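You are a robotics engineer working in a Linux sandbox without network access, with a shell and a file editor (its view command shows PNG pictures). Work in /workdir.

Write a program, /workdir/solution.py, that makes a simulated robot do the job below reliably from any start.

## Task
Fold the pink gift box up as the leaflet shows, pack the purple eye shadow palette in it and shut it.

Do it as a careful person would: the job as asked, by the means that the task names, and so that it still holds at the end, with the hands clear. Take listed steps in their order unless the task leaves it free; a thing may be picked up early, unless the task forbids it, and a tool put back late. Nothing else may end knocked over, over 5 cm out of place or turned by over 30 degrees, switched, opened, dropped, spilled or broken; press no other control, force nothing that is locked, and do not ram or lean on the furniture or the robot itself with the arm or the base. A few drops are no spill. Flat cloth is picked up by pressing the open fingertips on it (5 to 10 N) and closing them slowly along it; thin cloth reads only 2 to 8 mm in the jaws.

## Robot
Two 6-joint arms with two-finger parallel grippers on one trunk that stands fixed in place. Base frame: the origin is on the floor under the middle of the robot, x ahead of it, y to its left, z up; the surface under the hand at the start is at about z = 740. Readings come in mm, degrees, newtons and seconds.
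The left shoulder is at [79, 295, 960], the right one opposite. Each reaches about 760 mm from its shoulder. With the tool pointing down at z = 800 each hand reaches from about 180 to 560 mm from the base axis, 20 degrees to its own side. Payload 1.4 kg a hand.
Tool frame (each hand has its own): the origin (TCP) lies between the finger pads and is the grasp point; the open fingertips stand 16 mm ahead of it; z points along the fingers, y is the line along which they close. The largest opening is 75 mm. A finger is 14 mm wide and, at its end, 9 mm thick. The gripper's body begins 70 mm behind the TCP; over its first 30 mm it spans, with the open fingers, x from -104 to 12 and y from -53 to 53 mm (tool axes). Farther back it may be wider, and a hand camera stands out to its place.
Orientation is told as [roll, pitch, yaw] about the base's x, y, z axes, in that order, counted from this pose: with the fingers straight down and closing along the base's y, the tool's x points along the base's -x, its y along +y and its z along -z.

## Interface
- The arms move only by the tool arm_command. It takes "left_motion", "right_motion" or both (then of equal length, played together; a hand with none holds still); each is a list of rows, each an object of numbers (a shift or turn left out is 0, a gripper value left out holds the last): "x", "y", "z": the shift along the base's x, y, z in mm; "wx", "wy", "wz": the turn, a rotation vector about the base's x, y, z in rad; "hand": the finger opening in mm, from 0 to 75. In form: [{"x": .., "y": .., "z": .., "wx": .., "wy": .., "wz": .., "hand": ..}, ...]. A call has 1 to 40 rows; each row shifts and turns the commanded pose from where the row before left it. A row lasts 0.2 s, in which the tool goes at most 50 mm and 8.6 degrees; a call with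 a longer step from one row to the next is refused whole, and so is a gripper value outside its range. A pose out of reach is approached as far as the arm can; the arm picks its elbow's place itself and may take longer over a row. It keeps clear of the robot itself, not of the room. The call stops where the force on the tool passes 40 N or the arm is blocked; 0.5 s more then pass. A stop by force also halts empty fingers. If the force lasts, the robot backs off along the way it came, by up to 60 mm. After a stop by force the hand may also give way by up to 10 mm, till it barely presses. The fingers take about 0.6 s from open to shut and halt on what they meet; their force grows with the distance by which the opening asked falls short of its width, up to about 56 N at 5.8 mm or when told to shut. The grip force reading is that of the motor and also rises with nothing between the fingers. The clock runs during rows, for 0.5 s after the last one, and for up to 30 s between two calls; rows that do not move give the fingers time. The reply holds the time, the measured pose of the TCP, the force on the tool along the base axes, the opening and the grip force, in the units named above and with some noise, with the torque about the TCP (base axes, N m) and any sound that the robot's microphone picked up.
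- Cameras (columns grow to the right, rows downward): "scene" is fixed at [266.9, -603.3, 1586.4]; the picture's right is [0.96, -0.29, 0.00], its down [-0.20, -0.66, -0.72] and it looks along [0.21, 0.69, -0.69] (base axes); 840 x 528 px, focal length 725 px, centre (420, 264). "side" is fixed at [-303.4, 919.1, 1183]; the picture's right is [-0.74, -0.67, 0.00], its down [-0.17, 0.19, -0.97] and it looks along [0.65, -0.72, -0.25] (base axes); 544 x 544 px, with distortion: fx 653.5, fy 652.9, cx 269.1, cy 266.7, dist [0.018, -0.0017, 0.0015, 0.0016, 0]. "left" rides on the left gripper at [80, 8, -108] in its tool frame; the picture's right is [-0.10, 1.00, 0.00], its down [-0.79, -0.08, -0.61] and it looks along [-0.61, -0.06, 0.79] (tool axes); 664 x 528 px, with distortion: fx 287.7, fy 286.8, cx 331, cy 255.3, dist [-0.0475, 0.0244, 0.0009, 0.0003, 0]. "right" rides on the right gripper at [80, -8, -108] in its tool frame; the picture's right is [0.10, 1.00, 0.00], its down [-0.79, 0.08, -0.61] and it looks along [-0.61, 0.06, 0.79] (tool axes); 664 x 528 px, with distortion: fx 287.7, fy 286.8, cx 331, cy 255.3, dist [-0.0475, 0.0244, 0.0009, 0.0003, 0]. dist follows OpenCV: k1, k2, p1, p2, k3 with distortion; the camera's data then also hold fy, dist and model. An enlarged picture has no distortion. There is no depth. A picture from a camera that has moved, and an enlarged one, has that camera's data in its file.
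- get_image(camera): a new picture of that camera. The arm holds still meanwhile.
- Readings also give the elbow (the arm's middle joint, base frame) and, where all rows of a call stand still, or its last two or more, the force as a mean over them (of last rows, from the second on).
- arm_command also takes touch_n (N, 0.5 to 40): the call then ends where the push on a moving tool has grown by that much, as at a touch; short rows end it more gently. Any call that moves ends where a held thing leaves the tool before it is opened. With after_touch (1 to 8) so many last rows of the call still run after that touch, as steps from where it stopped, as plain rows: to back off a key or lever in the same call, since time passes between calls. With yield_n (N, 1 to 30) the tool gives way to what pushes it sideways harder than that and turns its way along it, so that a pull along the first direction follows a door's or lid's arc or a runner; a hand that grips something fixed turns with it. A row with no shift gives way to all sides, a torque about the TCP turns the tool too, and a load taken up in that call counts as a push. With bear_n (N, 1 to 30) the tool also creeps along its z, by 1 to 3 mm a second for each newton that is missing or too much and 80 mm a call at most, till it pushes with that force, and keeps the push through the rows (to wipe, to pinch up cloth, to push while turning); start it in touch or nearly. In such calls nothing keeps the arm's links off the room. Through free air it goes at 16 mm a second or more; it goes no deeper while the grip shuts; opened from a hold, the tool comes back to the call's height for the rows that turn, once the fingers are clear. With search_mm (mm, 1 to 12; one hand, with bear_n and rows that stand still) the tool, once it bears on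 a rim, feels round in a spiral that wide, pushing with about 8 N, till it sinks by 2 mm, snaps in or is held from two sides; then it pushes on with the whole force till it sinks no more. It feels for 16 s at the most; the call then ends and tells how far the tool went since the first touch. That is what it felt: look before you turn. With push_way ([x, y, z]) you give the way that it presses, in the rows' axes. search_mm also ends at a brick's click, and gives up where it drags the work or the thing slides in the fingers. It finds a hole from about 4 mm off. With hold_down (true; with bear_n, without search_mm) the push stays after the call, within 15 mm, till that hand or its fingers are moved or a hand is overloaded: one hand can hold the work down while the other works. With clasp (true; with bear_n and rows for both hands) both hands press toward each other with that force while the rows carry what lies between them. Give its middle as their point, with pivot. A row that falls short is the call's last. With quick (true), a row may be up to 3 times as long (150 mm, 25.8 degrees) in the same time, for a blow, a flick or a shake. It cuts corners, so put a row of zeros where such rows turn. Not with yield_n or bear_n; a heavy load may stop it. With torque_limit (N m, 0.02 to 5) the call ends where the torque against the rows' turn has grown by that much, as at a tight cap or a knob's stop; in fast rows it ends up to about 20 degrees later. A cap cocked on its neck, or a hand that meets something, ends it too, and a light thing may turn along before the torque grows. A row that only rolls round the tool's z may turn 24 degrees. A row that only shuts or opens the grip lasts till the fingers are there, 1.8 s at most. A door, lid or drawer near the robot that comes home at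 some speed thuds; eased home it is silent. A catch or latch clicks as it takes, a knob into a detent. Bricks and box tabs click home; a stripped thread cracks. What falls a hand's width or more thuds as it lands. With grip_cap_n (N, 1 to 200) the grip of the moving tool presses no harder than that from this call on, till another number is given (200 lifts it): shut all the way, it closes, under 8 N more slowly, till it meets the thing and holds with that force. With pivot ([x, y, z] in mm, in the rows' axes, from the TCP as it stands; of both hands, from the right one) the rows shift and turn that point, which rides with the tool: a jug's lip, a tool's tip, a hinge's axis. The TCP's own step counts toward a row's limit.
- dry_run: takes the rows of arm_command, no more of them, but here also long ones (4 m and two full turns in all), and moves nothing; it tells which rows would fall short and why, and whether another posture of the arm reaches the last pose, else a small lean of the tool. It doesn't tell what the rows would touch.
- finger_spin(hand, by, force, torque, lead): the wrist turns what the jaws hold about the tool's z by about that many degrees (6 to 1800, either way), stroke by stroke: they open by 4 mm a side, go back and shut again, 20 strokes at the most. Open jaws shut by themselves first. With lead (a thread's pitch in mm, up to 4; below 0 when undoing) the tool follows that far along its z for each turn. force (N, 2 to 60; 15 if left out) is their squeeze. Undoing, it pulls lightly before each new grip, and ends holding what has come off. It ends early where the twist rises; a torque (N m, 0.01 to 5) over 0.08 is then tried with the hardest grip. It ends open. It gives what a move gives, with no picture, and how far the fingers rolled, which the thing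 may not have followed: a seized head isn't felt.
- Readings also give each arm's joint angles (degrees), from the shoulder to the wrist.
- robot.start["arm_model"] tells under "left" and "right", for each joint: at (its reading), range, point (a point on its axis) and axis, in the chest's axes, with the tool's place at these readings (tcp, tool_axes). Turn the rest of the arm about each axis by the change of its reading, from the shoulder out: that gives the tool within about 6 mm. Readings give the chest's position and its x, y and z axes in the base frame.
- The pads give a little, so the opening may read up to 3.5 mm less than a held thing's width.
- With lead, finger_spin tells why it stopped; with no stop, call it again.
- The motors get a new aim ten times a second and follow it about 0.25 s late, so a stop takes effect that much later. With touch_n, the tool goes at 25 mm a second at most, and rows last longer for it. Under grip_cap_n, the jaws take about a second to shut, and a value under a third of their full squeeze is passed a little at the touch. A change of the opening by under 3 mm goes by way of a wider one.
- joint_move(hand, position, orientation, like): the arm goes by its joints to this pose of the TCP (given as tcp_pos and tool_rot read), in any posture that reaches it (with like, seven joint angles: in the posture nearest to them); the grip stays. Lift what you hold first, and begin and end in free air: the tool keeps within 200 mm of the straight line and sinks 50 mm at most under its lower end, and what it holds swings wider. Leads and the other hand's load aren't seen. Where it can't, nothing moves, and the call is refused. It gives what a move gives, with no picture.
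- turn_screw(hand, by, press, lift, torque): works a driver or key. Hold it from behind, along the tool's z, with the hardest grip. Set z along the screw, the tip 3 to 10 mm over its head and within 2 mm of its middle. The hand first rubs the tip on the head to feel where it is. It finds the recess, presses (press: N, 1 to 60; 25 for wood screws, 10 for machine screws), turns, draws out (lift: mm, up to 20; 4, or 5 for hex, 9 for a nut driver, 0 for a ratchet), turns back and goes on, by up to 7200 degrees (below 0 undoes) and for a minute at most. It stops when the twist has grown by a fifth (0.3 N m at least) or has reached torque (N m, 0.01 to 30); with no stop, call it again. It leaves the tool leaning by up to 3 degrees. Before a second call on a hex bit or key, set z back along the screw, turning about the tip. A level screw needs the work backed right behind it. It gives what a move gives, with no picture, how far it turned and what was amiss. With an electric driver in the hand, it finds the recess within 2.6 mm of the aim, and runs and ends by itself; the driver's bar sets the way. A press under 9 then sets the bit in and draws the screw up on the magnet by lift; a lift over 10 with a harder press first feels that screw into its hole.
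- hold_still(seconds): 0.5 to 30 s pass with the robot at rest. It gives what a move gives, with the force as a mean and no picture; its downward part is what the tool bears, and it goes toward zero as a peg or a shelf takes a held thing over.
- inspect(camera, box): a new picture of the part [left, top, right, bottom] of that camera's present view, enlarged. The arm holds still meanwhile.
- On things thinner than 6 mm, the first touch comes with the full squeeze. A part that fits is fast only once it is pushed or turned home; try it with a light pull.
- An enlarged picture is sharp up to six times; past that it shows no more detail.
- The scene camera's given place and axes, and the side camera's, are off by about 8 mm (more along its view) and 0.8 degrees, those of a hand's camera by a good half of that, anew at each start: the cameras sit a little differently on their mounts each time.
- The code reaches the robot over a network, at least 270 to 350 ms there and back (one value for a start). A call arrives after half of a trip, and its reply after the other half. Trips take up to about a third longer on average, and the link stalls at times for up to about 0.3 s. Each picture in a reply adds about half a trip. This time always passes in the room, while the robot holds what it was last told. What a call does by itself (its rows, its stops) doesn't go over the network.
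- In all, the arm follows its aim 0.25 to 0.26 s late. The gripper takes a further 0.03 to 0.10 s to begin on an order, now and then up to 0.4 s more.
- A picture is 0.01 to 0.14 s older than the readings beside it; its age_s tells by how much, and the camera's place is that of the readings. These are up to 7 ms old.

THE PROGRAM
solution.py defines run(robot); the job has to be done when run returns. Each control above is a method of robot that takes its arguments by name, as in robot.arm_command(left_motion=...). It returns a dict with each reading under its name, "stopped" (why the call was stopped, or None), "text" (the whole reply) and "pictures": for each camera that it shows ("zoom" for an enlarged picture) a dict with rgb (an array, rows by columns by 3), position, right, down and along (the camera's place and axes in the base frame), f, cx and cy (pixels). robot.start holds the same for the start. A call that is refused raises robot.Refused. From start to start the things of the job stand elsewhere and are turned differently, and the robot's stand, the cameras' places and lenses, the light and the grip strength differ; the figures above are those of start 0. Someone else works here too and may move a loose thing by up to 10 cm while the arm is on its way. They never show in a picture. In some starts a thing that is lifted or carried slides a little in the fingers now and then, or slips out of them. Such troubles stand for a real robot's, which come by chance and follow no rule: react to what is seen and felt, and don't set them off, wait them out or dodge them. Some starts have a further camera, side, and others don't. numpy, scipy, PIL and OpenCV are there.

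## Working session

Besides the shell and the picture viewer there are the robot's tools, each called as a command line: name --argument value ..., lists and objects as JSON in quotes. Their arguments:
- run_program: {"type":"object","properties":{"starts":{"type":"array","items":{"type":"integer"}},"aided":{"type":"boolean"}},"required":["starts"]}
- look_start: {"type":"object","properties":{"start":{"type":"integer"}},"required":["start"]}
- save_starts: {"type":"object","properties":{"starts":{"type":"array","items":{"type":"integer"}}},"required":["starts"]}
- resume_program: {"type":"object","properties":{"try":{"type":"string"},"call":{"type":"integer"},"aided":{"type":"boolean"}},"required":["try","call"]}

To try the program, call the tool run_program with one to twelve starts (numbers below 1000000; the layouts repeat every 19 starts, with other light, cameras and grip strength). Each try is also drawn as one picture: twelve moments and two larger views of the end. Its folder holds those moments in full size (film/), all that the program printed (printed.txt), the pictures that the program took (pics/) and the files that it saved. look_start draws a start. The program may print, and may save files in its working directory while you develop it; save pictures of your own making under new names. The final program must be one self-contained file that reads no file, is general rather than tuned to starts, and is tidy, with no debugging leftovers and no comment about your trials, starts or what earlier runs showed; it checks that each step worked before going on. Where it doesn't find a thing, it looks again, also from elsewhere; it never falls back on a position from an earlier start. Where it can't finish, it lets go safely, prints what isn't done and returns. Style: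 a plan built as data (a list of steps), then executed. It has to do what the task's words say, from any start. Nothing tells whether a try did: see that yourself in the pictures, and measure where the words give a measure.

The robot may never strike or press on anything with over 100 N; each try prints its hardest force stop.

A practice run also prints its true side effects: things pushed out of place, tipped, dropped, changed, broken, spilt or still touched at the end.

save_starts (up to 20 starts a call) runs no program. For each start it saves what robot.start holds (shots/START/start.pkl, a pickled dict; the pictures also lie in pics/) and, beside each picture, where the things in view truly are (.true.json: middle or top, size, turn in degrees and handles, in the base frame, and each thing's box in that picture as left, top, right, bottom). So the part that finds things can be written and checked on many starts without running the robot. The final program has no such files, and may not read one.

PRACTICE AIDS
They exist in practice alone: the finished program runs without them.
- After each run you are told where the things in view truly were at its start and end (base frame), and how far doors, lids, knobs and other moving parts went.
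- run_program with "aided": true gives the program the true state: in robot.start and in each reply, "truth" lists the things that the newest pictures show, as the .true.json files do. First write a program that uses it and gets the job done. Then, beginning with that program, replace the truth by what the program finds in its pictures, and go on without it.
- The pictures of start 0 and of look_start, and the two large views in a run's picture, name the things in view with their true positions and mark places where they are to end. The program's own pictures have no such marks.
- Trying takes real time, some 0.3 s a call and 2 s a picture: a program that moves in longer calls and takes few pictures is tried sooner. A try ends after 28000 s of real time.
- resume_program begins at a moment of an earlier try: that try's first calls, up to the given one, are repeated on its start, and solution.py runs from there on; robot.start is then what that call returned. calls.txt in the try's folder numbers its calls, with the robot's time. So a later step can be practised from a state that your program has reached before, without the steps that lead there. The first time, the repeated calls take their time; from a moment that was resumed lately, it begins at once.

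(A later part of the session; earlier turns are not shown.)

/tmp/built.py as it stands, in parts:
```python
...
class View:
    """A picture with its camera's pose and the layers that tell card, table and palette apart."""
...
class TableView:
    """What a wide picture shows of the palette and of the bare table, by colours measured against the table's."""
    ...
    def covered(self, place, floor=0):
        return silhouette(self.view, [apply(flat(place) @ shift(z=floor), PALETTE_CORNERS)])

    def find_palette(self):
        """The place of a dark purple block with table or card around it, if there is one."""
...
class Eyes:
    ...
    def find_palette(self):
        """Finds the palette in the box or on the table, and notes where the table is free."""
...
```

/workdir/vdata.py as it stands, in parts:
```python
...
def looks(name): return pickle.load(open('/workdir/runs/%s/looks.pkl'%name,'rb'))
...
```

```bash
cd /workdir && cut -c1-190 runs/047_start44/say.txt
```

```text
   BLANK [324. 187.   0.] err [-10.  28.   1.]
3 step slide the blank to the middle
   8 press [ 0. 81. -0.] tilt 0 F [ -0.   0. -10.] w 0.0 g 35 
   BLANK [340. 119.  -5.] err [-9. 27.  1.]
13 step measure the arms
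67 cal 23 5.2 [343.9  94.5  -5.7] [0.5 0.3 0.2 0.4 0.3 0. ] [-1.5  0.5] [ 8.6 -0.5]
   FIT 73 t=146 q 0.99 [344.  95.  -6.] err [-0.  0. -0.] 
   FIT 75 t=146 q 0.99 [344.  94.  -6.] err [ 0. -0. -0.] 
   PAL [234. -66. 171.] true [232. -71. 172.]
76 step put the palette aside
76 park [ 510. -140.   80.] 31.9628
80 palette [-1. -5.  1.]
   85 grip [1. 2. 3.] tilt 10 F [ 0. -0.  0.] w 53.4 g 21 
   90 down [-2. -4.  2.] tilt -0 F [ 0.  0. -1.] w 53.4 g 21 
   FIT 95 t=190 q 0.99 [344.  96.  -6.] err [-0.1  0.1  0.9] 
   PAL [ 509. -135.   80.] true [ 504. -143.   80.]
96 step fold the first side up
   100 shut [15. -4.  1.] tilt -0 F [  0.  -0. -23.] w 62.5 g 12 sR=1.8
   101 roll [-7. -3.  5.] tilt 18 F [ -1.   1. -18.] w 16.9 g 0 sR=0.6
   FIT 106 t=220 q 0.99 [341.  95.  -6.] err [-0.  -0.6  0.6] sideR 0/1
106 step fold the first side up
   110 shut [14. -4.  1.] tilt -1 F [  0.  -0. -23.] w 62.7 g 10 sR=2.2
   111 roll [ 9. -4. 14.] tilt 21 F [ -2.  -0. -18.] w 58.7 g 11 sR=36.5
   FIT 116 t=249 q 0.99 [341.  94.  -6.] err [-0.4 -0.1  0.4] sideR 12/13
116 step fold the first side up
   120 shut [11. -4.  0.] tilt -1 F [  0.  -0. -22.] w 65.5 g 15 sR=14.6
   121 roll [-10.  -5.  19.] tilt 43 F [ -4.   1. -14.] w 34.4 g 0 sR=100.6
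   FIT 126 t=281 q 0.99 [338.  94.  -6.] err [ 0.2 -0.4  0.5] sideR 52/53
126 step fold the first side up
   NOTE 129 ['stopped in row 12 (left hand): the force on the tool passed its limit at 40 N (the readings are from after the stop); the commande']
129 TROUBLE a move was stopped
   FIT 134 t=301 q 0.99 [334.  95.  -6.] err [-0.1 -0.   0.3] sideR 52/53
134 step fold the first side up
   NOTE 137 ['stopped in row 13 (left hand): the force on the tool passed its limit at 40 N (the readings are from after the stop); the commande']
137 TROUBLE a move was stopped
   FIT 142 t=319 q 0.99 [327.  98.  -7.] err [0.4 0.3 0.1] sideR 52/52
142 step fold the first side up
   NOTE 145 ['stopped in row 13 (left hand): the force on the tool passed its limit at 40 N (the readings are from after the stop); the commande']
145 TROUBLE a move was stopped
   FIT 150 t=337 q 0.99 [322.  99.  -7.] err [-0.1 -0.1  0.6] sideR 52/53
150 step fold the first side up
   NOTE 153 ['stopped in row 15 (left hand): the force on the tool passed its limit at 40 N (the readings are from after the stop); the commande']
153 TROUBLE a move was stopped
   FIT 158 t=356 q 0.99 [309. 101.  -9.] err [ 0.1 -0.1 -0.1] sideR 52/52
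158 step fold the first side up
   NOTE 161 ['stopped in row 14 (left hand): the force on the tool passed its limit at 40 N (the readings are from after the stop); the commande']
161 TROUBLE a move was stopped
   FIT 166 t=375 q 0.99 [291. 105. -11.] err [-0.6 -0.4 -0.1] sideR 52/53
166 step fold the first side up
   169 over [-27.  -6.   9.] tilt 21 F [ -2.   0. -12.] w 24.5 g 5 sR=135.3
   FIT 176 t=410 q 0.99 [282. 107. -12.] err [-0.5 -0.6  0.8] sideR 79/80
176 move [382. 113.  45.]
   FIT 186 t=432 q 0.99 [379. 113.  45.] err [-0.5 -0.2  0.7] 
186 step fold the left side up
   190 shut [12.  1. -0.] tilt -1 F [ -0.   1. -24.] w 63.8 g 13 sL=1.1
   191 roll [ 8. -0. 14.] tilt 21 F [ -2.   1. -18.] w 59.2 g 12 sL=37.6
   FIT 196 t=461 q 0.99 [378. 111.  45.] err [-0.6 -0.7  0.5] sideL 14/14
196 step fold the left side up
   200 shut [11. -0.  0.] tilt -1 F [ -0.   1. -24.] w 64.4 g 7 sL=14.4
   201 roll [-5. -2. 19.] tilt 43 F [ -4.   1. -14.] w 32.5 g 0 sL=102.7
   FIT 206 t=495 q 0.99 [376. 110.  45.] err [-0.3 -0.5  0.5] sideL 54/54
206 step fold the left side up
   209 over [-24.   2.   8.] tilt 21 F [ -3.   0. -12.] w 24.0 g 7 sL=135.1
   FIT 216 t=529 q 0.99 [379. 112.  45.] err [-1.   0.5  0.7] sideL 80/80
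216 move [336.  46.  19.]
   FIT 227 t=553 q 0.98 [336.  43.  19.] err [ 0.6 -0.1  0.6] 
227 step turn the left front ear in
   233 pinch [-81. -94.  16.] tilt 3 F [-1. -1.  4.] w 1.9 g 56 fL=0.5 sL=86.7
   234 bent [-52. -24.  18.] tilt 2 F [ 0. -0.  2.] w 1.9 g 56 fL=132.4 sL=88.4
   FIT 241 t=603 q 0.99 [328.  43.  21.] err [-0.2 -0.4  0. ] fearL 80/78
241 step turn the right front ear in
   247 pinch [ 79. -95.  18.] tilt -3 F [0. 0. 0.] w 1.8 g 56 fR=1.6 sR=86.8
   248 bent [ 49. -25.  18.] tilt -2 F [-0. -0.  3.] w 1.8 g 57 fR=132.3 sR=88.6
   FIT 255 t=649 q 0.99 [331.  44.  21.] err [-0.  -0.   0.7] fearR 79/78
255 move [370. 108. -13.]
   FIT 265 t=672 q 0.99 [368. 107. -13.] err [-0.6  0.1  0.3] 
265 step turn the left back ear in
   271 pinch [-84.  94.  18.] tilt 3 F [-1.  1.  6.] w 1.8 g 56 bearL=1.4 sL=86.9
   272 bent [-67.  16.  21.] tilt 2 F [1. 0. 1.] w 1.8 g 57 bearL=154.4 sL=89.0
   FIT 279 t=723 q 0.99 [359. 108. -14.] err [-0.4 -0.1  0.2] bearL 92/92
279 step turn the right back ear in
   285 pinch [ 78. 103.  19.] tilt -4 F [ 0.  0. -1.] w 1.8 g 56 bearR=1.1 sR=86.2
   286 bent [55.  9. 20.] tilt -2 F [-0. -0.  3.] w 1.8 g 56 bearR=151.0 sR=87.6
   FIT 293 t=772 q 0.99 [362. 108. -14.] err [-0.3 -0.1 -0.1] bearR 90/89
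293 step lift the inner wall
   297 shut [15. -1.  0.] tilt -1 F [ -0.   1. -20.] w 62.4 g 13 inner=0.2 top=0.9 front=-0.1
   298 roll [12. -2. 17.] tilt 27 F [ -5.   1. -14.] w 51.1 g 6 inner=26.0 top=15.7 front=-0.1
   FIT 303 t=805 q 0.99 [368. 112. -17.] err [-0.3  0.3  0.8] inner 6/6
303 step lift the inner wall
   307 shut [15.  0.  0.] tilt -1 F [ -1.   1. -20.] w 59.0 g 13 inner=7.4 top=1.7 front=-0.1
   308 roll [13. -1. 16.] tilt 28 F [ -5.   1. -15.] w 45.3 g 8 inner=34.7 top=13.6 front=-0.1
   FIT 313 t=838 q 0.99 [378. 117. -21.] err [-0.2 -0.3 -0.2] inner 11/12
313 move [370. 108. -13.]
   FIT 323 t=859 q 0.99 [367. 109. -13.] err [-0.7  0.   0.6] 
323 step raise the front wall
   330 up [-26.   2. 105.] tilt -55 F [-2. -0. -1.] w 54.0 g 0 inner=19.0 fL=88.4 fR=88.3 top=7.5 front=85.9
   FIT 337 t=905 q 0.99 [368. 108. -13.] err [-0.3 -0.2  0.5] front 52/48, inner 11/14
337 move [376.  50.  -5.]
   FIT 347 t=931 q 0.98 [374.  50.  -4.] err [0.1 0.5 0.4] 
347 step crease the top of the front wall
   353 pinch [27. -8. 33.] tilt -26 F [ 0. -0. -1.] w 2.6 g 56 inner=2.8 top=11.4 front=49.9
   354 bent 118 [ 49. -10.  14.] tilt 29 F [  2.  -0. -15.] w 2.1 g 56 inner=8.0 top=93.5 front=25.5
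   FIT 360 t=964 q 0.98 [372.  50.  -4.] err [0.4 0.1 0.7] front 40/38, top 47/54, inner 15/10
360 step roll the front wall over the ears and click it home
   365 curl [-10.   0.  42.] tilt -53 F [-5. -0. -2.] w 40.2 g 2 inner=14.2 fL=99.3 fR=101.5 sL=77.2 sR=75.5 top=53.6 front=86.8
   366 curl [-8.  1. 23.] tilt -14 F [ 2. -1. -7.] w 33.4 g 1 inner=35.8 fL=90.1 fR=89.9 sL=90.2 sR=90.2 top=98.3 front=90.1
   369 curl [-8. -1.  2.] tilt 1 F [ 0. -0. -3.] w 30.2 g 2 inner=51.7 fL=89.9 fR=89.9 sL=90.2 sR=90.2 top=98.0 front=90.4
   370 clinch [-8. -1.  2.] tilt -0 F [0. 0. 0.] w 19.5 g 0 inner=106.7 top=70.4 front=89.6
   371 clinch [-6.  1.  5.] tilt -0 F [0. 0. 0.] w 12.4 g 0 inner=106.3 top=70.7 front=89.5
   372 clinch [-2.  1.  6.] tilt 0 F [0. 0. 0.] w 12.7 g 0 inner=104.5 top=71.0 front=89.4
   373 clinch [-3.  1.  7.] tilt 0 F [-0. -0. -0.] w 8.5 g 35 inner=109.7 top=70.4 front=90.0
   374 clinch [-3.  1.  7.] tilt 0 F [-0. -0. -0.] w 8.5 g 19 inner=109.6 top=70.5 front=89.9
   375 clinch [-3.  1.  7.] tilt -0 F [-0. -0. -1.] w 8.4 g 38 inner=110.1 top=70.0 front=90.0
   376 clinch [-4.  0.  7.] tilt -0 F [-0. -0. -0.] w 8.8 g 27 inner=104.8 top=75.5 front=89.7
   377 clinch [-5.  0.  7.] tilt -0 F [-0. -0. -0.] w 12.4 g 0 inner=102.7 top=76.1 front=89.5
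   FIT 383 t=1026 q 0.99 [373.  50.  -4.] err [1.  0.2 1. ] front 89/90, top 88/76, inner 89/102, fearR 81/90, fearL 83/90
383 step roll the front wall over the ears and click it home
   NOTE 386 ['heard: click, click']
   386 press [-8.  2. 45.] tilt -0 F [  0.  -0. -24.] w 0.0 g 43 inner=91.1 top=87.9 front=89.5
   FIT 391 t=1048 q 0.99 [373.  49.  -4.] err [ 1.  -0.4  1. ] front 89/89, inner 89/91
391 step crease the left wing
   NOTE 394 ['stopped in row 3 (left hand): the force on the tool passed its limit at 40 N (the readings are from after the stop); the commanded']
   395 shut [ 3.  2. -1.] tilt -2 F [ -0.  -1. -19.] w 62.7 g 16 wingL=1.1
   396 roll [ 3.  1. 10.] tilt 17 F [ -2.  -1. -18.] w 58.8 g 13 wingL=35.9
   FIT 401 t=1084 q 0.99 [371.  50.  -4.] err [0.  0.9 0.1] wingL 11/13
401 step crease the left wing
   NOTE 404 ['stopped in row 3 (left hand): the force on the tool passed its limit at 40 N (the readings are from after the stop); the commanded']
   405 shut [-0.  1. -2.] tilt -2 F [ -0.  -1. -21.] w 65.2 g 14 wingL=13.5
   406 roll [-25.  -0.   7.] tilt 31 F [ -2.  -0. -17.] w 8.0 g 10 wingL=162.4
   FIT 411 t=1121 q 0.99 [372.  49.  -4.] err [0.6 0.6 0.9] wingL 83/83
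411 step crease the left wing
   414 over [-29.  -1.   7.] tilt 21 F [ -1.  -0. -16.] w 20.8 g 0 wingL=157.1
   FIT 421 t=1154 q 0.99 [371.  49.  -4.] err [ 0.5  0.5 -0. ] wingL 92/92
421 step crease the right wing
   425 shut [ 4. -1.  0.] tilt -1 F [  0.  -0. -22.] w 66.4 g 10 wingR=1.8
   426 roll [ 1. -2. 11.] tilt 17 F [ -1.  -0. -19.] w 62.0 g 11 wingR=36.1
   FIT 431 t=1182 q 0.99 [371.  48.  -4.] err [ 1.3 -0.2 -0.2] wingR 12/13
431 step crease the right wing
   435 shut [ 7. -2.  0.] tilt -1 F [  0.  -0. -23.] w 62.0 g 11 wingR=14.3
   NOTE 436 ['stopped in row 16 (left hand): the arm was blocked (hand on something outside); the commanded pose is now the measured one']
   436 roll [-11.  -1.  19.] tilt 36 F [0. 0. 0.] w 22.0 g 0 wingR=57.3
   FIT 441 t=1212 q 0.99 [352.  47.  -1.] err [0.2 0.1 0.8] wingR 56/56
441 move [376.  50.  -5.]
   FIT 451 t=1235 q 0.99 [376.  48.  -5.] err [0.  0.3 0.5] 
451 step crease the right wing
   454 over [-28.  -1.   8.] tilt 21 F [ -3.  -1. -10.] w 19.3 g 0 wingR=159.1
   FIT 461 t=1269 q 0.99 [374.  48.  -5.] err [0.3 0.2 0.6] wingR 94/95
461 step crease the flap
   465 shut [ 2.  1. -0.] tilt -1 F [ -0.  -1. -24.] w 64.6 g 13 flap=1.5
   466 roll [-0.  2. 11.] tilt 17 F [ -1.  -1. -19.] w 60.1 g 13 flap=36.9
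   FIT 471 t=1301 q 0.99 [374.  48.  -5.] err [ 0.4 -0.3  0.6] flap 14/14
471 step crease the flap
   475 shut [-0. -1. -0.] tilt -1 F [ -0.  -1. -24.] w 67.9 g 8 flap=14.4
   476 roll [-16.   0.  14.] tilt 29 F [ -3.  -1. -18.] w 39.8 g 0 flap=102.4
   FIT 481 t=1339 q 0.99 [374.  49.  -5.] err [ 0.1 -0.   0.7] flap 51/50
481 step crease the flap
   484 over [-20.   0.  10.] tilt 21 F [ -1.  -0. -13.] w 38.8 g 0 flap=107.1
   FIT 491 t=1375 q 0.99 [375.  48.  -5.] err [ 0.6 -1.5  0.8] flap 62/63
491 step raise the back wall
   496 up 55 [ 78.   1. 133.] tilt 18 F [-1.  0.  1.] w 1.5 g 56 back=48.6 lid=10.9 flap=48.5
   FIT 503 t=1416 q 0.98 [377.  49.  -5.] err [ 1.  -0.8  0. ] back 23/22, flap 57/56
503 step stand the back wall up
   507 upright [ -7.  -0. 109.] tilt -45 F [-1.  0. -1.] w 0.1 g 41 back=90.6 lid=8.4 flap=55.5
   FIT 514 t=1462 q 0.98 [378.  50.  -4.] err [1.3 1.  0.5] back 50/48, flap 56/56
   FIT 516 t=1462 q 0.98 [378.  49.  -4.] err [1.2 0.8 0.6] 
   PAL [ 510. -138.   80.] true [ 504. -143.   80.]
517 step pack the palette
521 palette [-3. -5.  0.]
   526 grip [-2.  3.  2.] tilt -0 F [0. 0. 1.] w 53.3 g 22 
   531 down [ 3. -3. -1.] tilt -0 F [-0.  0. -0.] w 53.3 g 21 
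   FIT 536 t=1501 q 0.98 [378.  43.  -4.] err [0.4 0.1 0.2] 
   PAL [378.  43.  -4.] true [372.  47.  -4.]
537 step shut the lid
   544 lower l [-30.  -0.  56.] F[-2.  0. -8.] r [-123.    1.    6.] F[  1.   0. -14.] back=90.6 lid=62.9 flap=55.5 wingL=91.7 wingR=94.7
   550 tuck l [-30.   1.  56.] F[-6. -0. -6.] r [-98.   2.  68.] F[ 8. -1. -3.] back=89.5 lid=63.9 flap=137.7 wingL=91.7 wingR=94.7
   551 sink l [-31.   1.  51.] F[-7. -0. -9.] r [-104.    2.   47.] F[ 8. -0. -1.] back=87.4 lid=78.3 flap=126.6 wingL=91.7 wingR=94.7
   552 in l [-35.  -1.  48.] F[-1. -0. -9.] r [-125.    2.   73.] F[ 0. -0.  0.] back=90.6 lid=81.2 flap=96.6 wingL=91.7 wingR=94.7
   555 held [-32.  -2.  43.] tilt 1 F [  0.  -0. -16.] w 49.7 g 0 back=87.2 lid=94.8 flap=84.7
   FIT 561 t=1565 q 0.97 [376.  35.  -3.] err [ 1.1 -1.4  0.8] back 87/87, lid 95/95, flap 56/85
```

View /workdir/runs/047_start42/film.png

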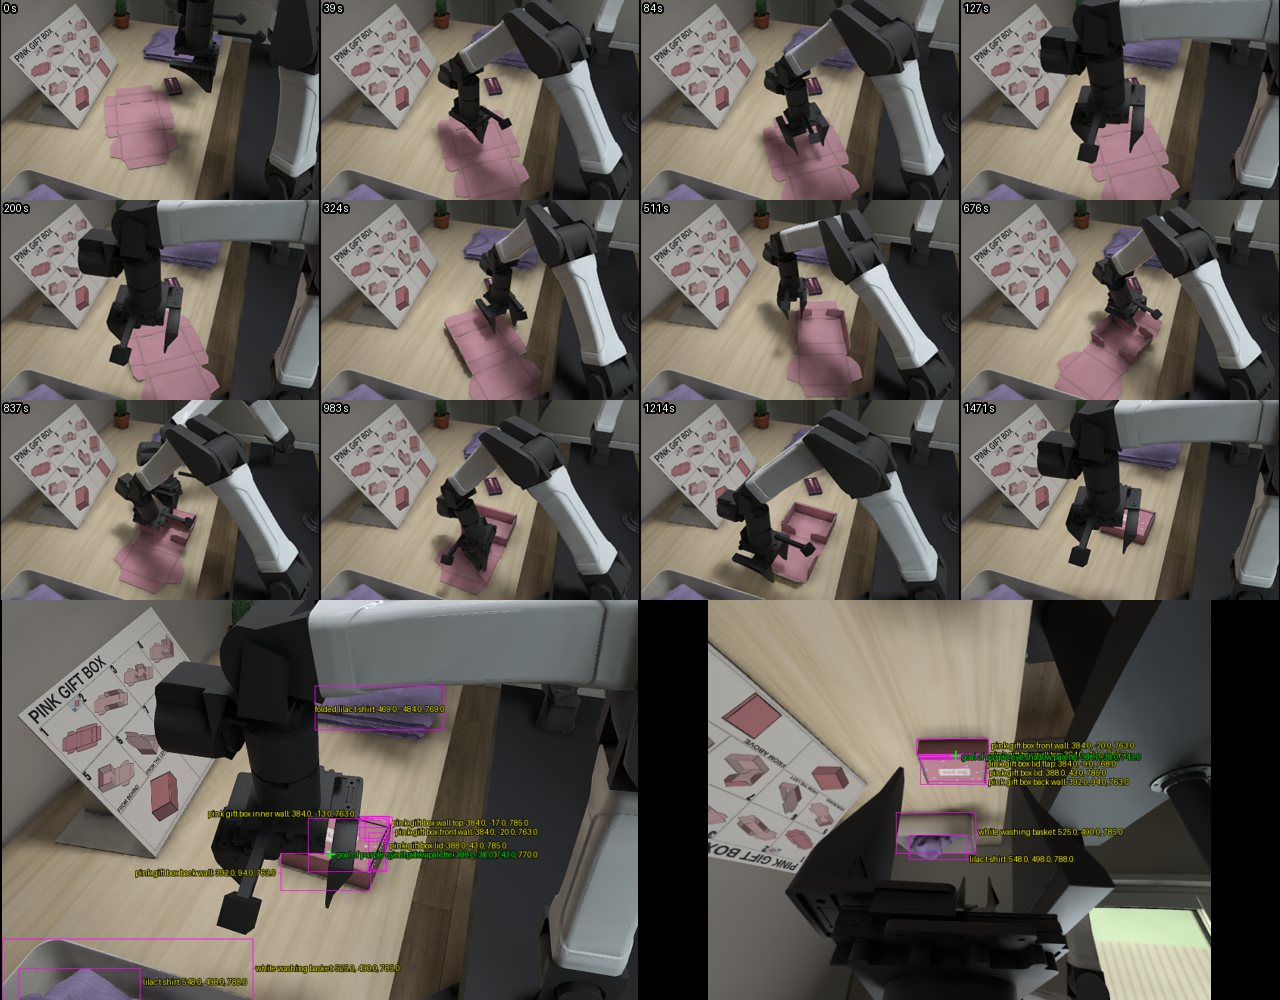

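```bash
cd /workdir && for s in 38 40 42 47 50 54; do echo "=== $s"; grep -n -B2 -A1 -E "TROUBLE|NOTE" runs/047_start$s/say.txt | cut -c1-170 | grep -v "^--"; done | sed 's/ (the readings are from.*//; s/the force on the tool passed its limit/FORCE/' | head -230
```

```text
=== 38
101-   365 clinch [-2. -2.  6.] tilt 0 F [0. 0. 0.] w 9.5 g 3 inner=103.2 top=76.8 front=89.6
102-   366 clinch [-2. -1.  6.] tilt 0 F [0. 0. 1.] w 8.8 g 31 inner=103.4 top=77.0 front=89.7
103:   NOTE 367 ['heard: click, click']
104-   367 clinch [-3. -2.  6.] tilt -0 F [0. 0. 1.] w 12.9 g 0 inner=97.8 top=81.1 front=89.4
111-   FIT 386 t=1059 q 0.99 [371.  49.  -5.] err [0.7 0.1 0.8] front 90/89, inner 91/89
112-386 step crease the left wing
113:   NOTE 389 ['stopped in row 3 (left hand): FORCE at 40 N
114-   390 shut [ 1.  1. -0.] tilt -2 F [ -0.  -1. -21.] w 62.3 g 10 wingL=0.6
116-   FIT 396 t=1095 q 0.99 [371.  49.  -5.] err [1.9 0.4 0.8] wingL 6/6
117-396 step crease the left wing
118:   NOTE 399 ['stopped in row 3 (left hand): FORCE at 40 N
119-   400 shut [ 0.  0. -1.] tilt -2 F [ -0.  -1. -22.] w 63.5 g 15 wingL=6.8
129-426 step crease the right wing
130-   430 shut [ 4. -2.  1.] tilt -1 F [  0.  -0. -23.] w 66.9 g 9 wingR=14.8
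131:   NOTE 431 ['stopped in row 16 (left hand): the arm was blocked (hand on something outside); the commanded pose is now the measured one']
132-   431 roll [-14.  -1.  18.] tilt 36 F [0. 0. 0.] w 21.4 g 2 wingR=67.3
138-   FIT 455 t=1281 q 0.99 [374.  49.  -5.] err [1.5 0.5 0.5] wingR 96/95
139-455 step crease the flap
140:   NOTE 458 ['stopped in row 3 (left hand): FORCE at 40 N
141-   459 shut [-2. -2.  0.] tilt -2 F [  0.  -0. -25.] w 65.5 g 15 flap=1.7
=== 40
25-   120 shut [10. -3.  2.] tilt -1 F [  0.   1. -23.] w 66.4 g 11 sR=13.6
26-   121 roll [-10.  -4.  19.] tilt 41 F [ -5.   1. -13.] w 31.5 g 0 sR=107.3
27:   NOTE 122 ['stopped in row 1 (left hand): FORCE at 40 N
28-   FIT 126 t=269 q 0.99 [328.  87. -15.] err [-0.4  0.3  0.7] sideR 57/57
41-   FIT 166 t=391 q 0.98 [379. 110.  45.] err [-0.8  0.9  0.9] sideL 59/58
42-166 step fold the left side up
43:   NOTE 169 ['stopped in row 11 (left hand): FORCE at 40 N
44:169 TROUBLE a move was stopped
45-   FIT 174 t=411 q 0.98 [379. 109.  45.] err [-0.8  0.6  1. ] sideL 59/58
100-   FIT 340 t=930 q 0.99 [376.  50.  -4.] err [0.6 1.7 1. ] front 89/89, top 86/79, inner 90/100, fearR 82/90
101-340 step roll the front wall over the ears and click it home
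102:   NOTE 345 ['heard: click, click']
103-   345 press [-10.   2.  45.] tilt -1 F [ -1.   1. -24.] w 0.1 g 33 inner=89.4 top=89.7 front=89.6
108-   FIT 360 t=993 q 0.99 [381.  47.  -6.] err [0.9 1.  0.2] wingL 0/0
109-360 step crease the left wing
110:   NOTE 363 ['stopped in row 3 (left hand): FORCE at 40 N
111-   364 shut [ 1.  3. -0.] tilt -2 F [  1.  -2. -22.] w 61.2 g 14 wingL=0.2
117-   FIT 380 t=1064 q 0.99 [384.  46.  -7.] err [-0.2  0.9  0.2] wingL -0/0
118-380 step crease the left wing
119:   NOTE 383 ['stopped in row 3 (left hand): FORCE at 40 N
120-   384 shut [2. 2. 0.] tilt -1 F [  1.  -2. -23.] w 60.7 g 14 wingL=0.6
126-   FIT 400 t=1134 q 0.99 [384.  45.  -7.] err [0.9 1.2 1. ] wingL 14/14
127-400 step crease the left wing
128:   NOTE 403 ['stopped in row 3 (left hand): FORCE at 40 N
129-   404 shut [ 2. -0. -1.] tilt -1 F [  1.  -1. -23.] w 63.2 g 14 wingL=13.9
143-440 step crease the right wing
144-   444 shut [ 2. -2.  1.] tilt -1 F [ -0.   0. -21.] w 66.1 g 9 wingR=16.3
145:   NOTE 445 ['stopped in row 16 (left hand): the arm was blocked; the commanded pose is now the measured one']
146-   445 roll [-11.  -1.  21.] tilt 35 F [0. 0. 0.] w 2.7 g 4 wingR=139.7
149-   FIT 459 t=1316 q 0.98 [377.  50.  -4.] err [0.4 0.1 0.6] 
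150-459 step crease the right wing
151:   NOTE 462 ['stopped in row 7 (left hand): FORCE at 40 N
152:462 TROUBLE a move was stopped
153-   FIT 467 t=1333 q 0.98 [377.  49.  -4.] err [ 0.4 -0.6  0.2] wingR 85/85
158-   481 shut [-1. -1.  1.] tilt -2 F [  1.   0. -24.] w 73.0 g 14 flap=1.0
159-   482 roll [-4.  0. 12.] tilt 16 F [  0.  -0. -19.] w 68.0 g 13 flap=39.5
160:   NOTE 483 ["left hand out of reach, approached as far as the arm can: row 1 (row 1: the arm can't take that pose from this posture; short by 0"]
161-   FIT 487 t=1397 q 0.99 [378.  46.  -4.] err [0.4 0.9 0.1] flap 15/15
=== 42
88-   FIT 320 t=868 q 0.99 [377.  52.  -4.] err [0.1 2.4 0.1] front 87/90, top 88/76, inner 89/103, fearR 81/90, fearL 83/90
89-320 step roll the front wall over the ears and click it home
90:   NOTE 325 ['heard: click, click']
91-   325 press [-7.  1. 45.] tilt -0 F [  0.   0. -24.] w 0.0 g 41 inner=89.7 top=89.3 front=89.6
143-470 palette [-4. -2. -1.]
144-   475 grip [1. 4. 1.] tilt -0 F [0. 0. 1.] w 52.9 g 26 
145:476 TROUBLE the fingers do not hold the palette
146-   FIT 481 t=1368 q 0.98 [381.  45.  -3.] err [0.3 3.  0.1] 
=== 47
18-   103 shut [10.  1.  1.] tilt -2 F [ -0.  -1. -22.] w 66.8 g 12 sR=0.7
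19-   104 roll [ 7.  3. 14.] tilt 20 F [ -2.  -1. -17.] w 62.2 g 12 sR=36.7
20:   NOTE 105 ['stopped in row 1 (left hand): FORCE at 40 N
21-   FIT 109 t=214 q 0.99 [368. 130. -87.] err [-0.  -0.3  0.3] sideR 14/13
25-   FIT 119 t=250 q 0.99 [369. 133. -87.] err [-0.5 -0.   0.3] sideR 50/51
26-119 step fold the first side up
27:   NOTE 122 ['stopped in row 12 (left hand): FORCE at 40 N
28:122 TROUBLE a move was stopped
29-   FIT 127 t=273 q 0.99 [369. 145. -88.] err [-1.5 -0.   0. ] sideR 54/51
89-   306 clinch [-5.  1.  6.] tilt -0 F [ 0.  0. -1.] w 9.2 g 6 inner=102.7 top=77.7 front=89.6
90-   307 clinch [-5.  0.  7.] tilt -0 F [ 0.  0. -1.] w 8.7 g 34 inner=102.7 top=77.7 front=89.7
91:   NOTE 308 ['heard: click, click']
92-   308 clinch [-4. -0.  5.] tilt 0 F [ 0.  0. -0.] w 12.5 g 3 inner=98.1 top=80.7 front=89.4
97-   FIT 323 t=900 q 0.99 [375.  59.  -5.] err [ 0.1  0.7 -0.1] front 88/89, inner 90/90
98-323 step crease the left wing
99:   NOTE 326 ['stopped in row 3 (left hand): FORCE at 40 N
100-   327 shut [ 1. -2. -1.] tilt -2 F [  1.  -0. -20.] w 59.8 g 11 wingL=0.6
109-   FIT 353 t=1008 q 0.99 [375.  58.  -5.] err [-0.   0.8  0.3] wingL 91/91
110-353 step crease the right wing
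111:   NOTE 356 ['stopped in row 3 (left hand): FORCE at 40 N
112-   357 shut [-1.  1. -0.] tilt -2 F [ -1.  -1. -24.] w 63.4 g 15 wingR=1.4
=== 50
76-283 step crease the top of the front wall
77-   289 pinch [25. -8. 34.] tilt -25 F [ 1. -0. -1.] w 2.2 g 60 inner=1.3 top=7.7 front=56.0
78:   NOTE 290 ['stopped in row 8 (right hand): FORCE at 40 N
79:290 TROUBLE a move was stopped
80-   FIT 295 t=846 q 0.96 [378.  41.  -9.] err [0.1 0.7 0.5] front 49/38, top 10/38, inner 16/8
93-   322 clinch [-4. -0.  8.] tilt -0 F [-0.  0. -0.] w 8.9 g 33 inner=101.3 top=79.2 front=89.6
94-   323 clinch [-4.  0.  7.] tilt -0 F [0. 0. 0.] w 8.7 g 30 inner=100.4 top=80.1 front=89.6
95:   NOTE 324 ['heard: click, click']
96-   324 clinch [-5.  1.  8.] tilt -0 F [-0.  0. -0.] w 8.7 g 28 inner=99.3 top=81.3 front=89.6
101-   FIT 341 t=973 q 0.99 [377.  44.  -8.] err [0.9 0.5 0. ] front 89/89, inner 90/88
102-341 step crease the left wing
103:   NOTE 344 ['stopped in row 3 (left hand): FORCE at 40 N
104-   345 shut [ 0. -1.  0.] tilt -2 F [  1.  -0. -23.] w 62.5 g 16 wingL=0.4
125-401 step crease the right wing
126-   405 shut [-1.  1.  0.] tilt -1 F [ -1.  -0. -20.] w 66.9 g 10 wingR=17.2
127:   NOTE 406 ['stopped in row 16 (left hand): the arm was blocked (hand on something outside); the commanded pose is now the measured one']
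128-   406 roll [-14.   3.  18.] tilt 34 F [0. 0. 0.] w 5.0 g 1 wingR=115.7
153-481 palette [-1. -6.  0.]
154-   483 grip [0. 0. 5.] tilt -20 F [0. 0. 0.] w 53.2 g 23 
155:484 TROUBLE the fingers do not hold the palette
156-   FIT 489 t=1467 q 0.98 [367.  48.  -4.] err [0.6 1.8 0.2] 
=== 54
92-   FIT 332 t=901 q 0.99 [376.  52.  -5.] err [0.2 2.1 0.6] front 88/90, top 86/75, inner 90/104, fearR 81/90, fearL 82/90
93-332 step roll the front wall over the ears and click it home
94:   NOTE 335 ['heard: click, click']
95-   335 press [-8.  3. 45.] tilt -1 F [  1.  -1. -24.] w 0.0 g 45 inner=89.7 top=89.4 front=89.6
96-   FIT 340 t=924 q 0.99 [376.  52.  -5.] err [0.2 1.5 0.6] front 89/89, inner 90/89
97-340 step crease the left wing
98:   NOTE 343 ['stopped in row 3 (left hand): FORCE at 40 N
99-   344 shut [ 1.  1. -0.] tilt -2 F [ -1.  -0. -24.] w 62.1 g 15 wingL=0.7
101-   FIT 350 t=961 q 0.99 [376.  52.  -5.] err [0.9 2.2 0.5] wingL 14/13
102-350 step crease the left wing
103:   NOTE 353 ['stopped in row 3 (left hand): FORCE at 40 N
104-   354 shut [ 2.  2. -1.] tilt -1 F [ -1.  -1. -22.] w 55.2 g 16 wingL=14.1
114-380 step crease the right wing
115-   384 shut [ 4. -2.  0.] tilt -0 F [  1.  -0. -22.] w 65.7 g 8 wingR=17.1
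116:   NOTE 385 ['stopped in row 16 (left hand): the arm was blocked (hand on something outside); the commanded pose is now the measured one']
117-   385 roll [-12.  -3.  20.] tilt 36 F [0. 0. 0.] w 14.9 g 2 wingR=88.7
```

```bash
cd /workdir && for s in 38 40 42 47 50 54; do echo "=== $s"; grep -E "BLANK|cal |PAL|palette|park|grip|down|held| sink| in l| tuck l|more" runs/047_start$s/say.txt | grep -v step | cut -c1-150 ; done
```

```text
=== 38
   BLANK [501. 191. 115.] err [-11.  10.  -1.]
   BLANK [419. 170. 120.] err [-13.   8.   3.]
   BLANK [399. 170. 120.] err [-12.  10.   2.]
80 cal 24 3.5 [406.5 161.7 117.6] [0.4 0.6 0.2 0.4 0.5 0.2] [8.1 0.1] [-2.8 -1.2]
   PAL [483. -50.  97.] true [478. -54.  96.]
89 park [530. -70.  60.] 34.359074356934734
93 palette [-3.   2.  -1.5]
   96 grip [-1.  0.  2.] tilt 10 F [ 0.  0. -0.] w 53.2 g 20 
   101 down [4. 0. 3.] tilt 0 F [-0.  0. -1.] w 53.2 g 20 
   PAL [529. -70.  60.] true [525. -74.  59.]
   PAL [530. -70.  60.] true [525. -74.  59.]
515 palette [3. 5. 0.]
   520 grip [ 2. -1.  4.] tilt 10 F [ 1. -0. -3.] w 53.1 g 21 
   525 down [-1.  0.  2.] tilt -0 F [0. 0. 1.] w 53.1 g 21 
   PAL [377.  46.  -5.] true [374.  46.  -5.]
   544 tuck l [-30.   1.  57.] F[-7. -0. -7.] r [-95.  -2.  65.] F[ 8. -0. -3.] back=90.5 lid=63.0 flap=139.8 wingL=92.4 wingR=95.2
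   545 sink l [-32.   1.  52.] F[ -8.  -0. -11.] r [-101.   -3.   46.] F[ 8.  0. -2.] back=90.6 lid=74.1 flap=130.3 wingL=92.4 wingR=95.2
   546 in l [-35.  -1.  48.] F[ -1.  -0. -10.] r [-122.   -2.   70.] F[ 0.  0. -0.] back=90.6 lid=81.4 flap=96.5 wingL=92.4 wingR=95.2
   549 held [-32.  -2.  44.] tilt 1 F [  0.   0. -17.] w 49.8 g 0 back=87.2 lid=94.9 flap=84.6
=== 40
   BLANK [506.  53. -30.] err [14.  4. -0.]
   BLANK [388.  85. -15.] err [16.  3.  2.]
   BLANK [348.  97. -15.] err [15.  1. -1.]
77 cal 21 2.9 [328.5  87.5 -15.8] [0.  0.1 0.2 0.2 0.5 0.3] [0.2 2.4] [-1.9  0.7]
   PAL [ 373. -142.  102.] true [ 371. -147.  -78.]
86 park [ 410. -170.    0.] 36.16778280415696
90 palette [ 0.  -1.  -0.5]
   95 grip [-0.  4.  2.] tilt -0 F [-0. -0.  0.] w 53.0 g 24 
   100 down [ 1. -2.  2.] tilt -0 F [ 0. -0. -0.] w 53.0 g 24 
   PAL [ 407. -169.    0.] true [ 403. -172.  179.]
   PAL [ 407. -168.    2.] true [ 403. -172.  179.]
537 palette [ 2. -4. -2.]
   542 grip [ 1. -1.  2.] tilt -0 F [-0.  0. -1.] w 53.2 g 23 
   547 down [-0. -0.  4.] tilt 0 F [ 0. -0. -0.] w 53.2 g 24 
   PAL [382.  38.  -3.] true [378.  39. 175.]
   566 tuck l [-36.   0.  59.] F[-6.  0. -6.] r [-103.    0.   51.] F[8. 1. 0.] back=88.9 lid=60.8 flap=128.1 wingL=90.5 wingR=93.5
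   567 sink l [-34.   1.  56.] F[ -7.   0. -10.] r [-105.   -1.   35.] F[7. 1. 1.] back=84.6 lid=75.1 flap=131.6 wingL=90.4 wingR=93.1
   568 in l [-44.   1.  47.] F[ 1. -0. -8.] r [-129.    2.   63.] F[-0.  1.  2.] back=86.1 lid=84.8 flap=91.5 wingL=90.2 wingR=92.8
   571 held [-43.  -1.  43.] tilt -1 F [  3.  -0. -13.] w 49.5 g 0 back=87.1 lid=94.4 flap=85.1
=== 42
   BLANK [506.  -3.  30.] err [-6. -5.  1.]
   BLANK [406.  81.  30.] err [ -0. -17.  -3.]
   BLANK [378. 105.  30.] err [  2. -17.  -4.]
81 cal 24 2.6 [367.4 123.1  34.7] [0.  0.3 0.4 0.6 0.7 0.1] [-4.6 -0.5] [-1.  -0.2]
   PAL [ 426. -168.  122.] true [ 425. -172.  121.]
   PAL [ 427. -168.  122.] true [ 425. -172.  121.]
470 palette [-4. -2. -1.]
   475 grip [1. 4. 1.] tilt -0 F [0. 0. 1.] w 52.9 g 26 
476 TROUBLE the fingers do not hold the palette
   PAL [ 418. -165.  135.] true [ 415. -170.  138.]
486 palette [-2. -7.  2.]
490 palette [-2.   2.   0.5]
   495 grip [0. 1. 3.] tilt -0 F [-0. -0. -1.] w 53.2 g 26 
   500 down [-0.  1.  1.] tilt 0 F [0. 0. 2.] w 53.2 g 26 
   PAL [380.  44.  -4.] true [385.  42.  -3.]
   519 tuck l [-27.  -3.  54.] F[-8. -0. -7.] r [-98.  -1.  68.] F[ 9. -0. -4.] back=89.1 lid=66.5 flap=135.0 wingL=93.8 wingR=91.9
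   520 sink l [-28.  -3.  49.] F[ -9.  -0. -10.] r [-104.   -1.   47.] F[ 8.  0. -1.] back=87.0 lid=80.6 flap=123.8 wingL=93.3 wingR=91.4
   521 in l [-32.  -5.  46.] F[ -2.   0. -11.] r [-123.    3.   70.] F[-0. -0.  1.] back=90.6 lid=83.6 flap=95.2 wingL=93.3 wingR=91.4
   524 held [-32.  -6.  42.] tilt 2 F [ -0.  -0. -16.] w 50.1 g 0 back=90.2 lid=93.5 flap=86.7
=== 47
   BLANK [428. 132. -80.] err [-26.  -4.   3.]
   BLANK [331. 128. -85.] err [-30.  -7.   2.]
70 cal 24 2.8 [368.3 134.4 -87.5] [0.2 0.3 0.  0.  0.2 0.2] [-0.4  0.4] [4.9 0.8]
   PAL [450. -54.  32.] true [446. -59.  33.]
79 park [530. -80.  60.] 36.0
83 palette [ 1. -1.  1.]
   88 grip [-1.  0.  1.] tilt 10 F [-0. -0.  1.] w 53.2 g 22 
   93 down [1. 2. 2.] tilt 0 F [ 0. -0. -0.] w 53.2 g 22 
   PAL [528. -82.  58.] true [526. -85.  60.]
   PAL [530. -79.  60.] true [526. -85.  60.]
443 palette [-1. -1.  0.]
   448 grip [1. 0. 4.] tilt 10 F [ 0. -0. -1.] w 53.1 g 22 
   453 down [ 2. -1.  1.] tilt 0 F [0. 0. 0.] w 53.1 g 21 
   PAL [372.  51.  -1.] true [365.  51.  -1.]
   469 tuck l [-31.   2.  57.] F[-5. -0. -5.] r [-97.   1.  64.] F[ 7. -0. -2.] back=90.3 lid=63.7 flap=137.3 wingL=90.8 wingR=93.1
   470 sink l [-33.   2.  52.] F[-7.  0. -9.] r [-103.    1.   46.] F[ 7. -0. -1.] back=90.5 lid=74.1 flap=128.0 wingL=90.8 wingR=93.1
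   471 in l [-35.   0.  49.] F[-1.  0. -9.] r [-122.    0.   70.] F[-1. -0.  1.] back=90.5 lid=81.2 flap=96.6 wingL=90.8 wingR=93.1
   474 held [-32.  -1.  43.] tilt 1 F [  1.   1. -15.] w 50.1 g 0 back=87.2 lid=94.8 flap=84.8
=== 50
   BLANK [527. 144.  75.] err [-5. -8. -2.]
   BLANK [423. 132.  75.] err [-9. -5. -2.]
   BLANK [407. 132.  75.] err [-6. -4. -2.]
77 cal 24 2.7 [423.1 135.   76.7] [0.2 0.3 0.  0.  0.3 0.2] [0.8 1. ] [ 2.9 -0.7]
   PAL [543. -68. 160.] true [540. -72. -16.]
   PAL [543. -68. 164.] true [540. -72. -16.]
481 palette [-1. -6.  0.]
   483 grip [0. 0. 5.] tilt -20 F [0. 0. 0.] w 53.2 g 23 
484 TROUBLE the fingers do not hold the palette
   PAL [527. -43. 174.] true [523. -48.  -9.]
494 palette [-1. -5. -4.]
   499 grip [-0.  0.  5.] tilt -20 F [ 0.  0. -0.] w 53.4 g 22 
   502 down [ 1. -1.  1.] tilt -0 F [0. 0. 0.] w 53.4 g 22 
   PAL [367.  47.  -4.] true [364.  47.  -5.]
   515 tuck l [-30.  -2.  57.] F[-7.  0. -6.] r [-95.  -1.  64.] F[ 8. -0. -3.] back=90.5 lid=63.6 flap=138.2 wingL=94.9 wingR=91.6
   516 sink l [-32.  -1.  52.] F[ -7.   1. -10.] r [-102.   -1.   46.] F[ 7.  0. -1.] back=90.6 lid=74.2 flap=128.7 wingL=94.9 wingR=91.6
   517 in l [-36.  -4.  49.] F[ -1.   0. -10.] r [-122.   -1.   70.] F[-1.  0.  1.] back=90.6 lid=81.5 flap=96.4 wingL=94.9 wingR=91.6
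   520 held [-33.  -6.  44.] tilt 2 F [  1.   1. -17.] w 49.9 g 0 back=87.3 lid=95.5 flap=84.0
=== 54
   BLANK [ 390.  209. -130.] err [ 7. -1. -4.]
   BLANK [ 338.  189. -130.] err [ 3. -0. -1.]
69 cal 24 3.1 [ 331.3  190.8 -128.2] [0.4 0.  0.5 0.5 0.5 0.1] [-5.2 -1.3] [ 5.2 -0.2]
   PAL [450. -40.  40.] true [ 445.  -47. -144.]
78 park [520. -80.  60.] 28.02629626886379
82 palette [ 0.  -2.  -2.5]
   85 grip [-2.  1.  2.] tilt 10 F [-0.  0.  1.] w 53.6 g 21 
   90 down [2. 2. 3.] tilt 0 F [-0.  0. -1.] w 53.2 g 22 
   PAL [517. -83.  58.] true [ 514.  -86. -123.]
   PAL [520. -80.  58.] true [ 514.  -86. -123.]
460 palette [-1.  0.  0.]
   465 grip [2. 1. 2.] tilt 10 F [ 0. -0. -1.] w 53.0 g 22 
   469 down [-2.  1.  3.] tilt 0 F [0. 0. 2.] w 53.0 g 22 
   PAL [368.  46.   0.] true [362.  45. 180.]
   488 tuck l [-34.   2.  59.] F[-7. -0. -7.] r [-100.   -2.   54.] F[ 8.  0. -1.] back=89.6 lid=61.7 flap=127.1 wingL=91.2 wingR=92.1
   489 sink l [-33.   3.  56.] F[ -8.  -1. -12.] r [-104.   -3.   40.] F[ 8.  0. -0.] back=85.8 lid=74.0 flap=119.5 wingL=91.2 wingR=92.1
   490 in l [-44.   0.  50.] F[ -0.  -1. -11.] r [-125.   -1.   68.] F[-0.  0.  1.] back=85.9 lid=82.9 flap=91.9 wingL=90.9 wingR=91.8
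   493 held [-43.  -1.  45.] tilt -1 F [  2.  -1. -16.] w 49.9 g 0 back=86.9 lid=92.2 flap=87.1
```

```bash
cd /workdir && export OMP_NUM_THREADS=1 && cat vdata.py && cat mont.py && cat > vdata2.py <<'EOF'
"""looks recorded by dev.Watch (run 047 on)"""
from dev import *
def load(name): return pickle.load(open('/workdir/runs/%s/looks.pkl'%name,'rb'))
def unpack(p):
    jpg,f,c,pose=p
    return View(dict(rgb=cv2.imdecode(jpg,1),f=f[0],fy=f[1],cx=c[0],cy=c[1],right=pose[:3,0],down=pose[:3,1],along=pose[:3,2],position=pose[:3,3]))
def save(rgbs,cols=2,path='/tmp/m.png',w=640):
    ims=[cv2.resize(np.uint8(i if i.ndim==3 else np.dstack([i]*3)),(w,int(w*.8))) for i in rgbs]; ims+=[ims[0]*0]*(-len(ims)%cols)
    cv2.imwrite(path,np.vstack([np.hstack(ims[i:i+cols]) for i in range(0,len(ims),cols)])[...,::-1])
EOF
python - <<'EOF'
from vdata2 import *
L=load('047_start39'); print([(l['kind'],l['call']) for l in L])
out=[]
for c in (86,90):
    l=[l for l in L if l['call']==c and l['kind']=='right'][0]; v=unpack(l['views'][0]); t=TableView(v); print(t.sees_table,t.find_palette(),l['palette'])
    m=t.covered(l['palette'])>0; print(t.purple[m].mean(),m.sum())
    out+=[v.rgb,np.dstack([t.purple*255,t.ground*128,m*100])]
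save(out)
EOF
```

```text
"""recorded looks (development only)"""
from track import *
import pickle,time
np.set_printoptions(suppress=True,precision=1,linewidth=170)
def mk(t):
    jpg,f,c,R,p=t
    return View(dict(rgb=cv2.imdecode(jpg,1),f=f[0],fy=f[1],cx=c[0],cy=c[1],right=R[:,0],down=R[:,1],along=R[:,2],position=p))
def looks(name): return pickle.load(open('/workdir/runs/%s/looks.pkl'%name,'rb'))
def sheet(ims,cols,w,out='/tmp/m.png'):
    ims=[cv2.resize(i,(w,round(w*.795)),interpolation=cv2.INTER_AREA) for i in ims]
    while len(ims)%cols: ims.append(ims[0]*0)
    cv2.imwrite(out,np.vstack([np.hstack(ims[i:i+cols]) for i in range(0,len(ims),cols)]))
def draw(v,place,angles,col=(0,255,0),im=None):
    im=np.ascontiguousarray(v.rgb[...,::-1]) if im is None else im
    F=faces(inv(v.pose)@flat(place)@frames(angles)); P=np.einsum('nij,nj->ni',F[RIM_PANEL],RIM); uv=v.project(P); d,_=cast(F,v.rays(uv))
    for u in uv[d>P[:,2]-1]: cv2.circle(im,tuple(np.round(u).astype(int)),1,col,-1)
    return im
def fixes(L):
    out=[]
    for t in L[0]['views'][:2]:
        r=align(mk(t),L[0]['box'],(1.,.3),(15,8,4,3))[0]; out.append(np.eye(4) if r is None else r)
    return out
def views(l,fx):
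    V=[mk(t) for t in l['views'][:2]]
    for v,f in zip(V,fx): v.pose=v.pose@f
    return V
import sys,cv2,numpy as np,glob
def mont(files,cols,w,out,crop=None,gamma=1.0):
    ims=[]
    for f in files:
        im=cv2.imread(f)
        if crop: im=im[crop[1]:crop[3],crop[0]:crop[2]]
        if gamma!=1: im=(255*(im/255.)**gamma).astype(np.uint8)
        h=int(w*im.shape[0]/im.shape[1]); im=cv2.resize(im,(w,h),interpolation=cv2.INTER_AREA)
        cv2.putText(im,f.split('/')[-1][:-4],(3,14),0,0.45,(0,255,0),1); ims.append(im)
    H=max(i.shape[0] for i in ims); ims=[np.pad(i,((0,H-i.shape[0]),(0,0),(0,0))) for i in ims]
    while len(ims)%cols: ims.append(ims[0]*0)
    cv2.imwrite(out,np.vstack([np.hstack(ims[i:i+cols]) for i in range(0,len(ims),cols)]))
if __name__=='__main__':
    g=1.0
    a=sys.argv[1:]
    if a[0].startswith('g'): g=float(a.pop(0)[1:])
    mont(a[2:],int(a[0]),int(a[1]),'/tmp/m.png',gamma=g)
[('scene', 3), ('scene', 6), ('scene', 13), ('scene', 16), ('scene', 23), ('fit', 83), ('fit', 85), ('right', 86), ('right', 90), ('fit', 95), ('right', 96), ('right', 100), ('fit', 105), ('right', 106), ('right', 110), ('fit', 115), ('right', 116), ('right', 120), ('fit', 125), ('right', 126), ('right', 130), ('fit', 135), ('right', 136), ('right', 140), ('fit', 145), ('right', 146)]
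True [619. -94.  16.] [ 616.7  -95.7 -170.1]
0.6412306 2483
False None [ 616.7  -95.7 -170.1]
0.0 19104
```

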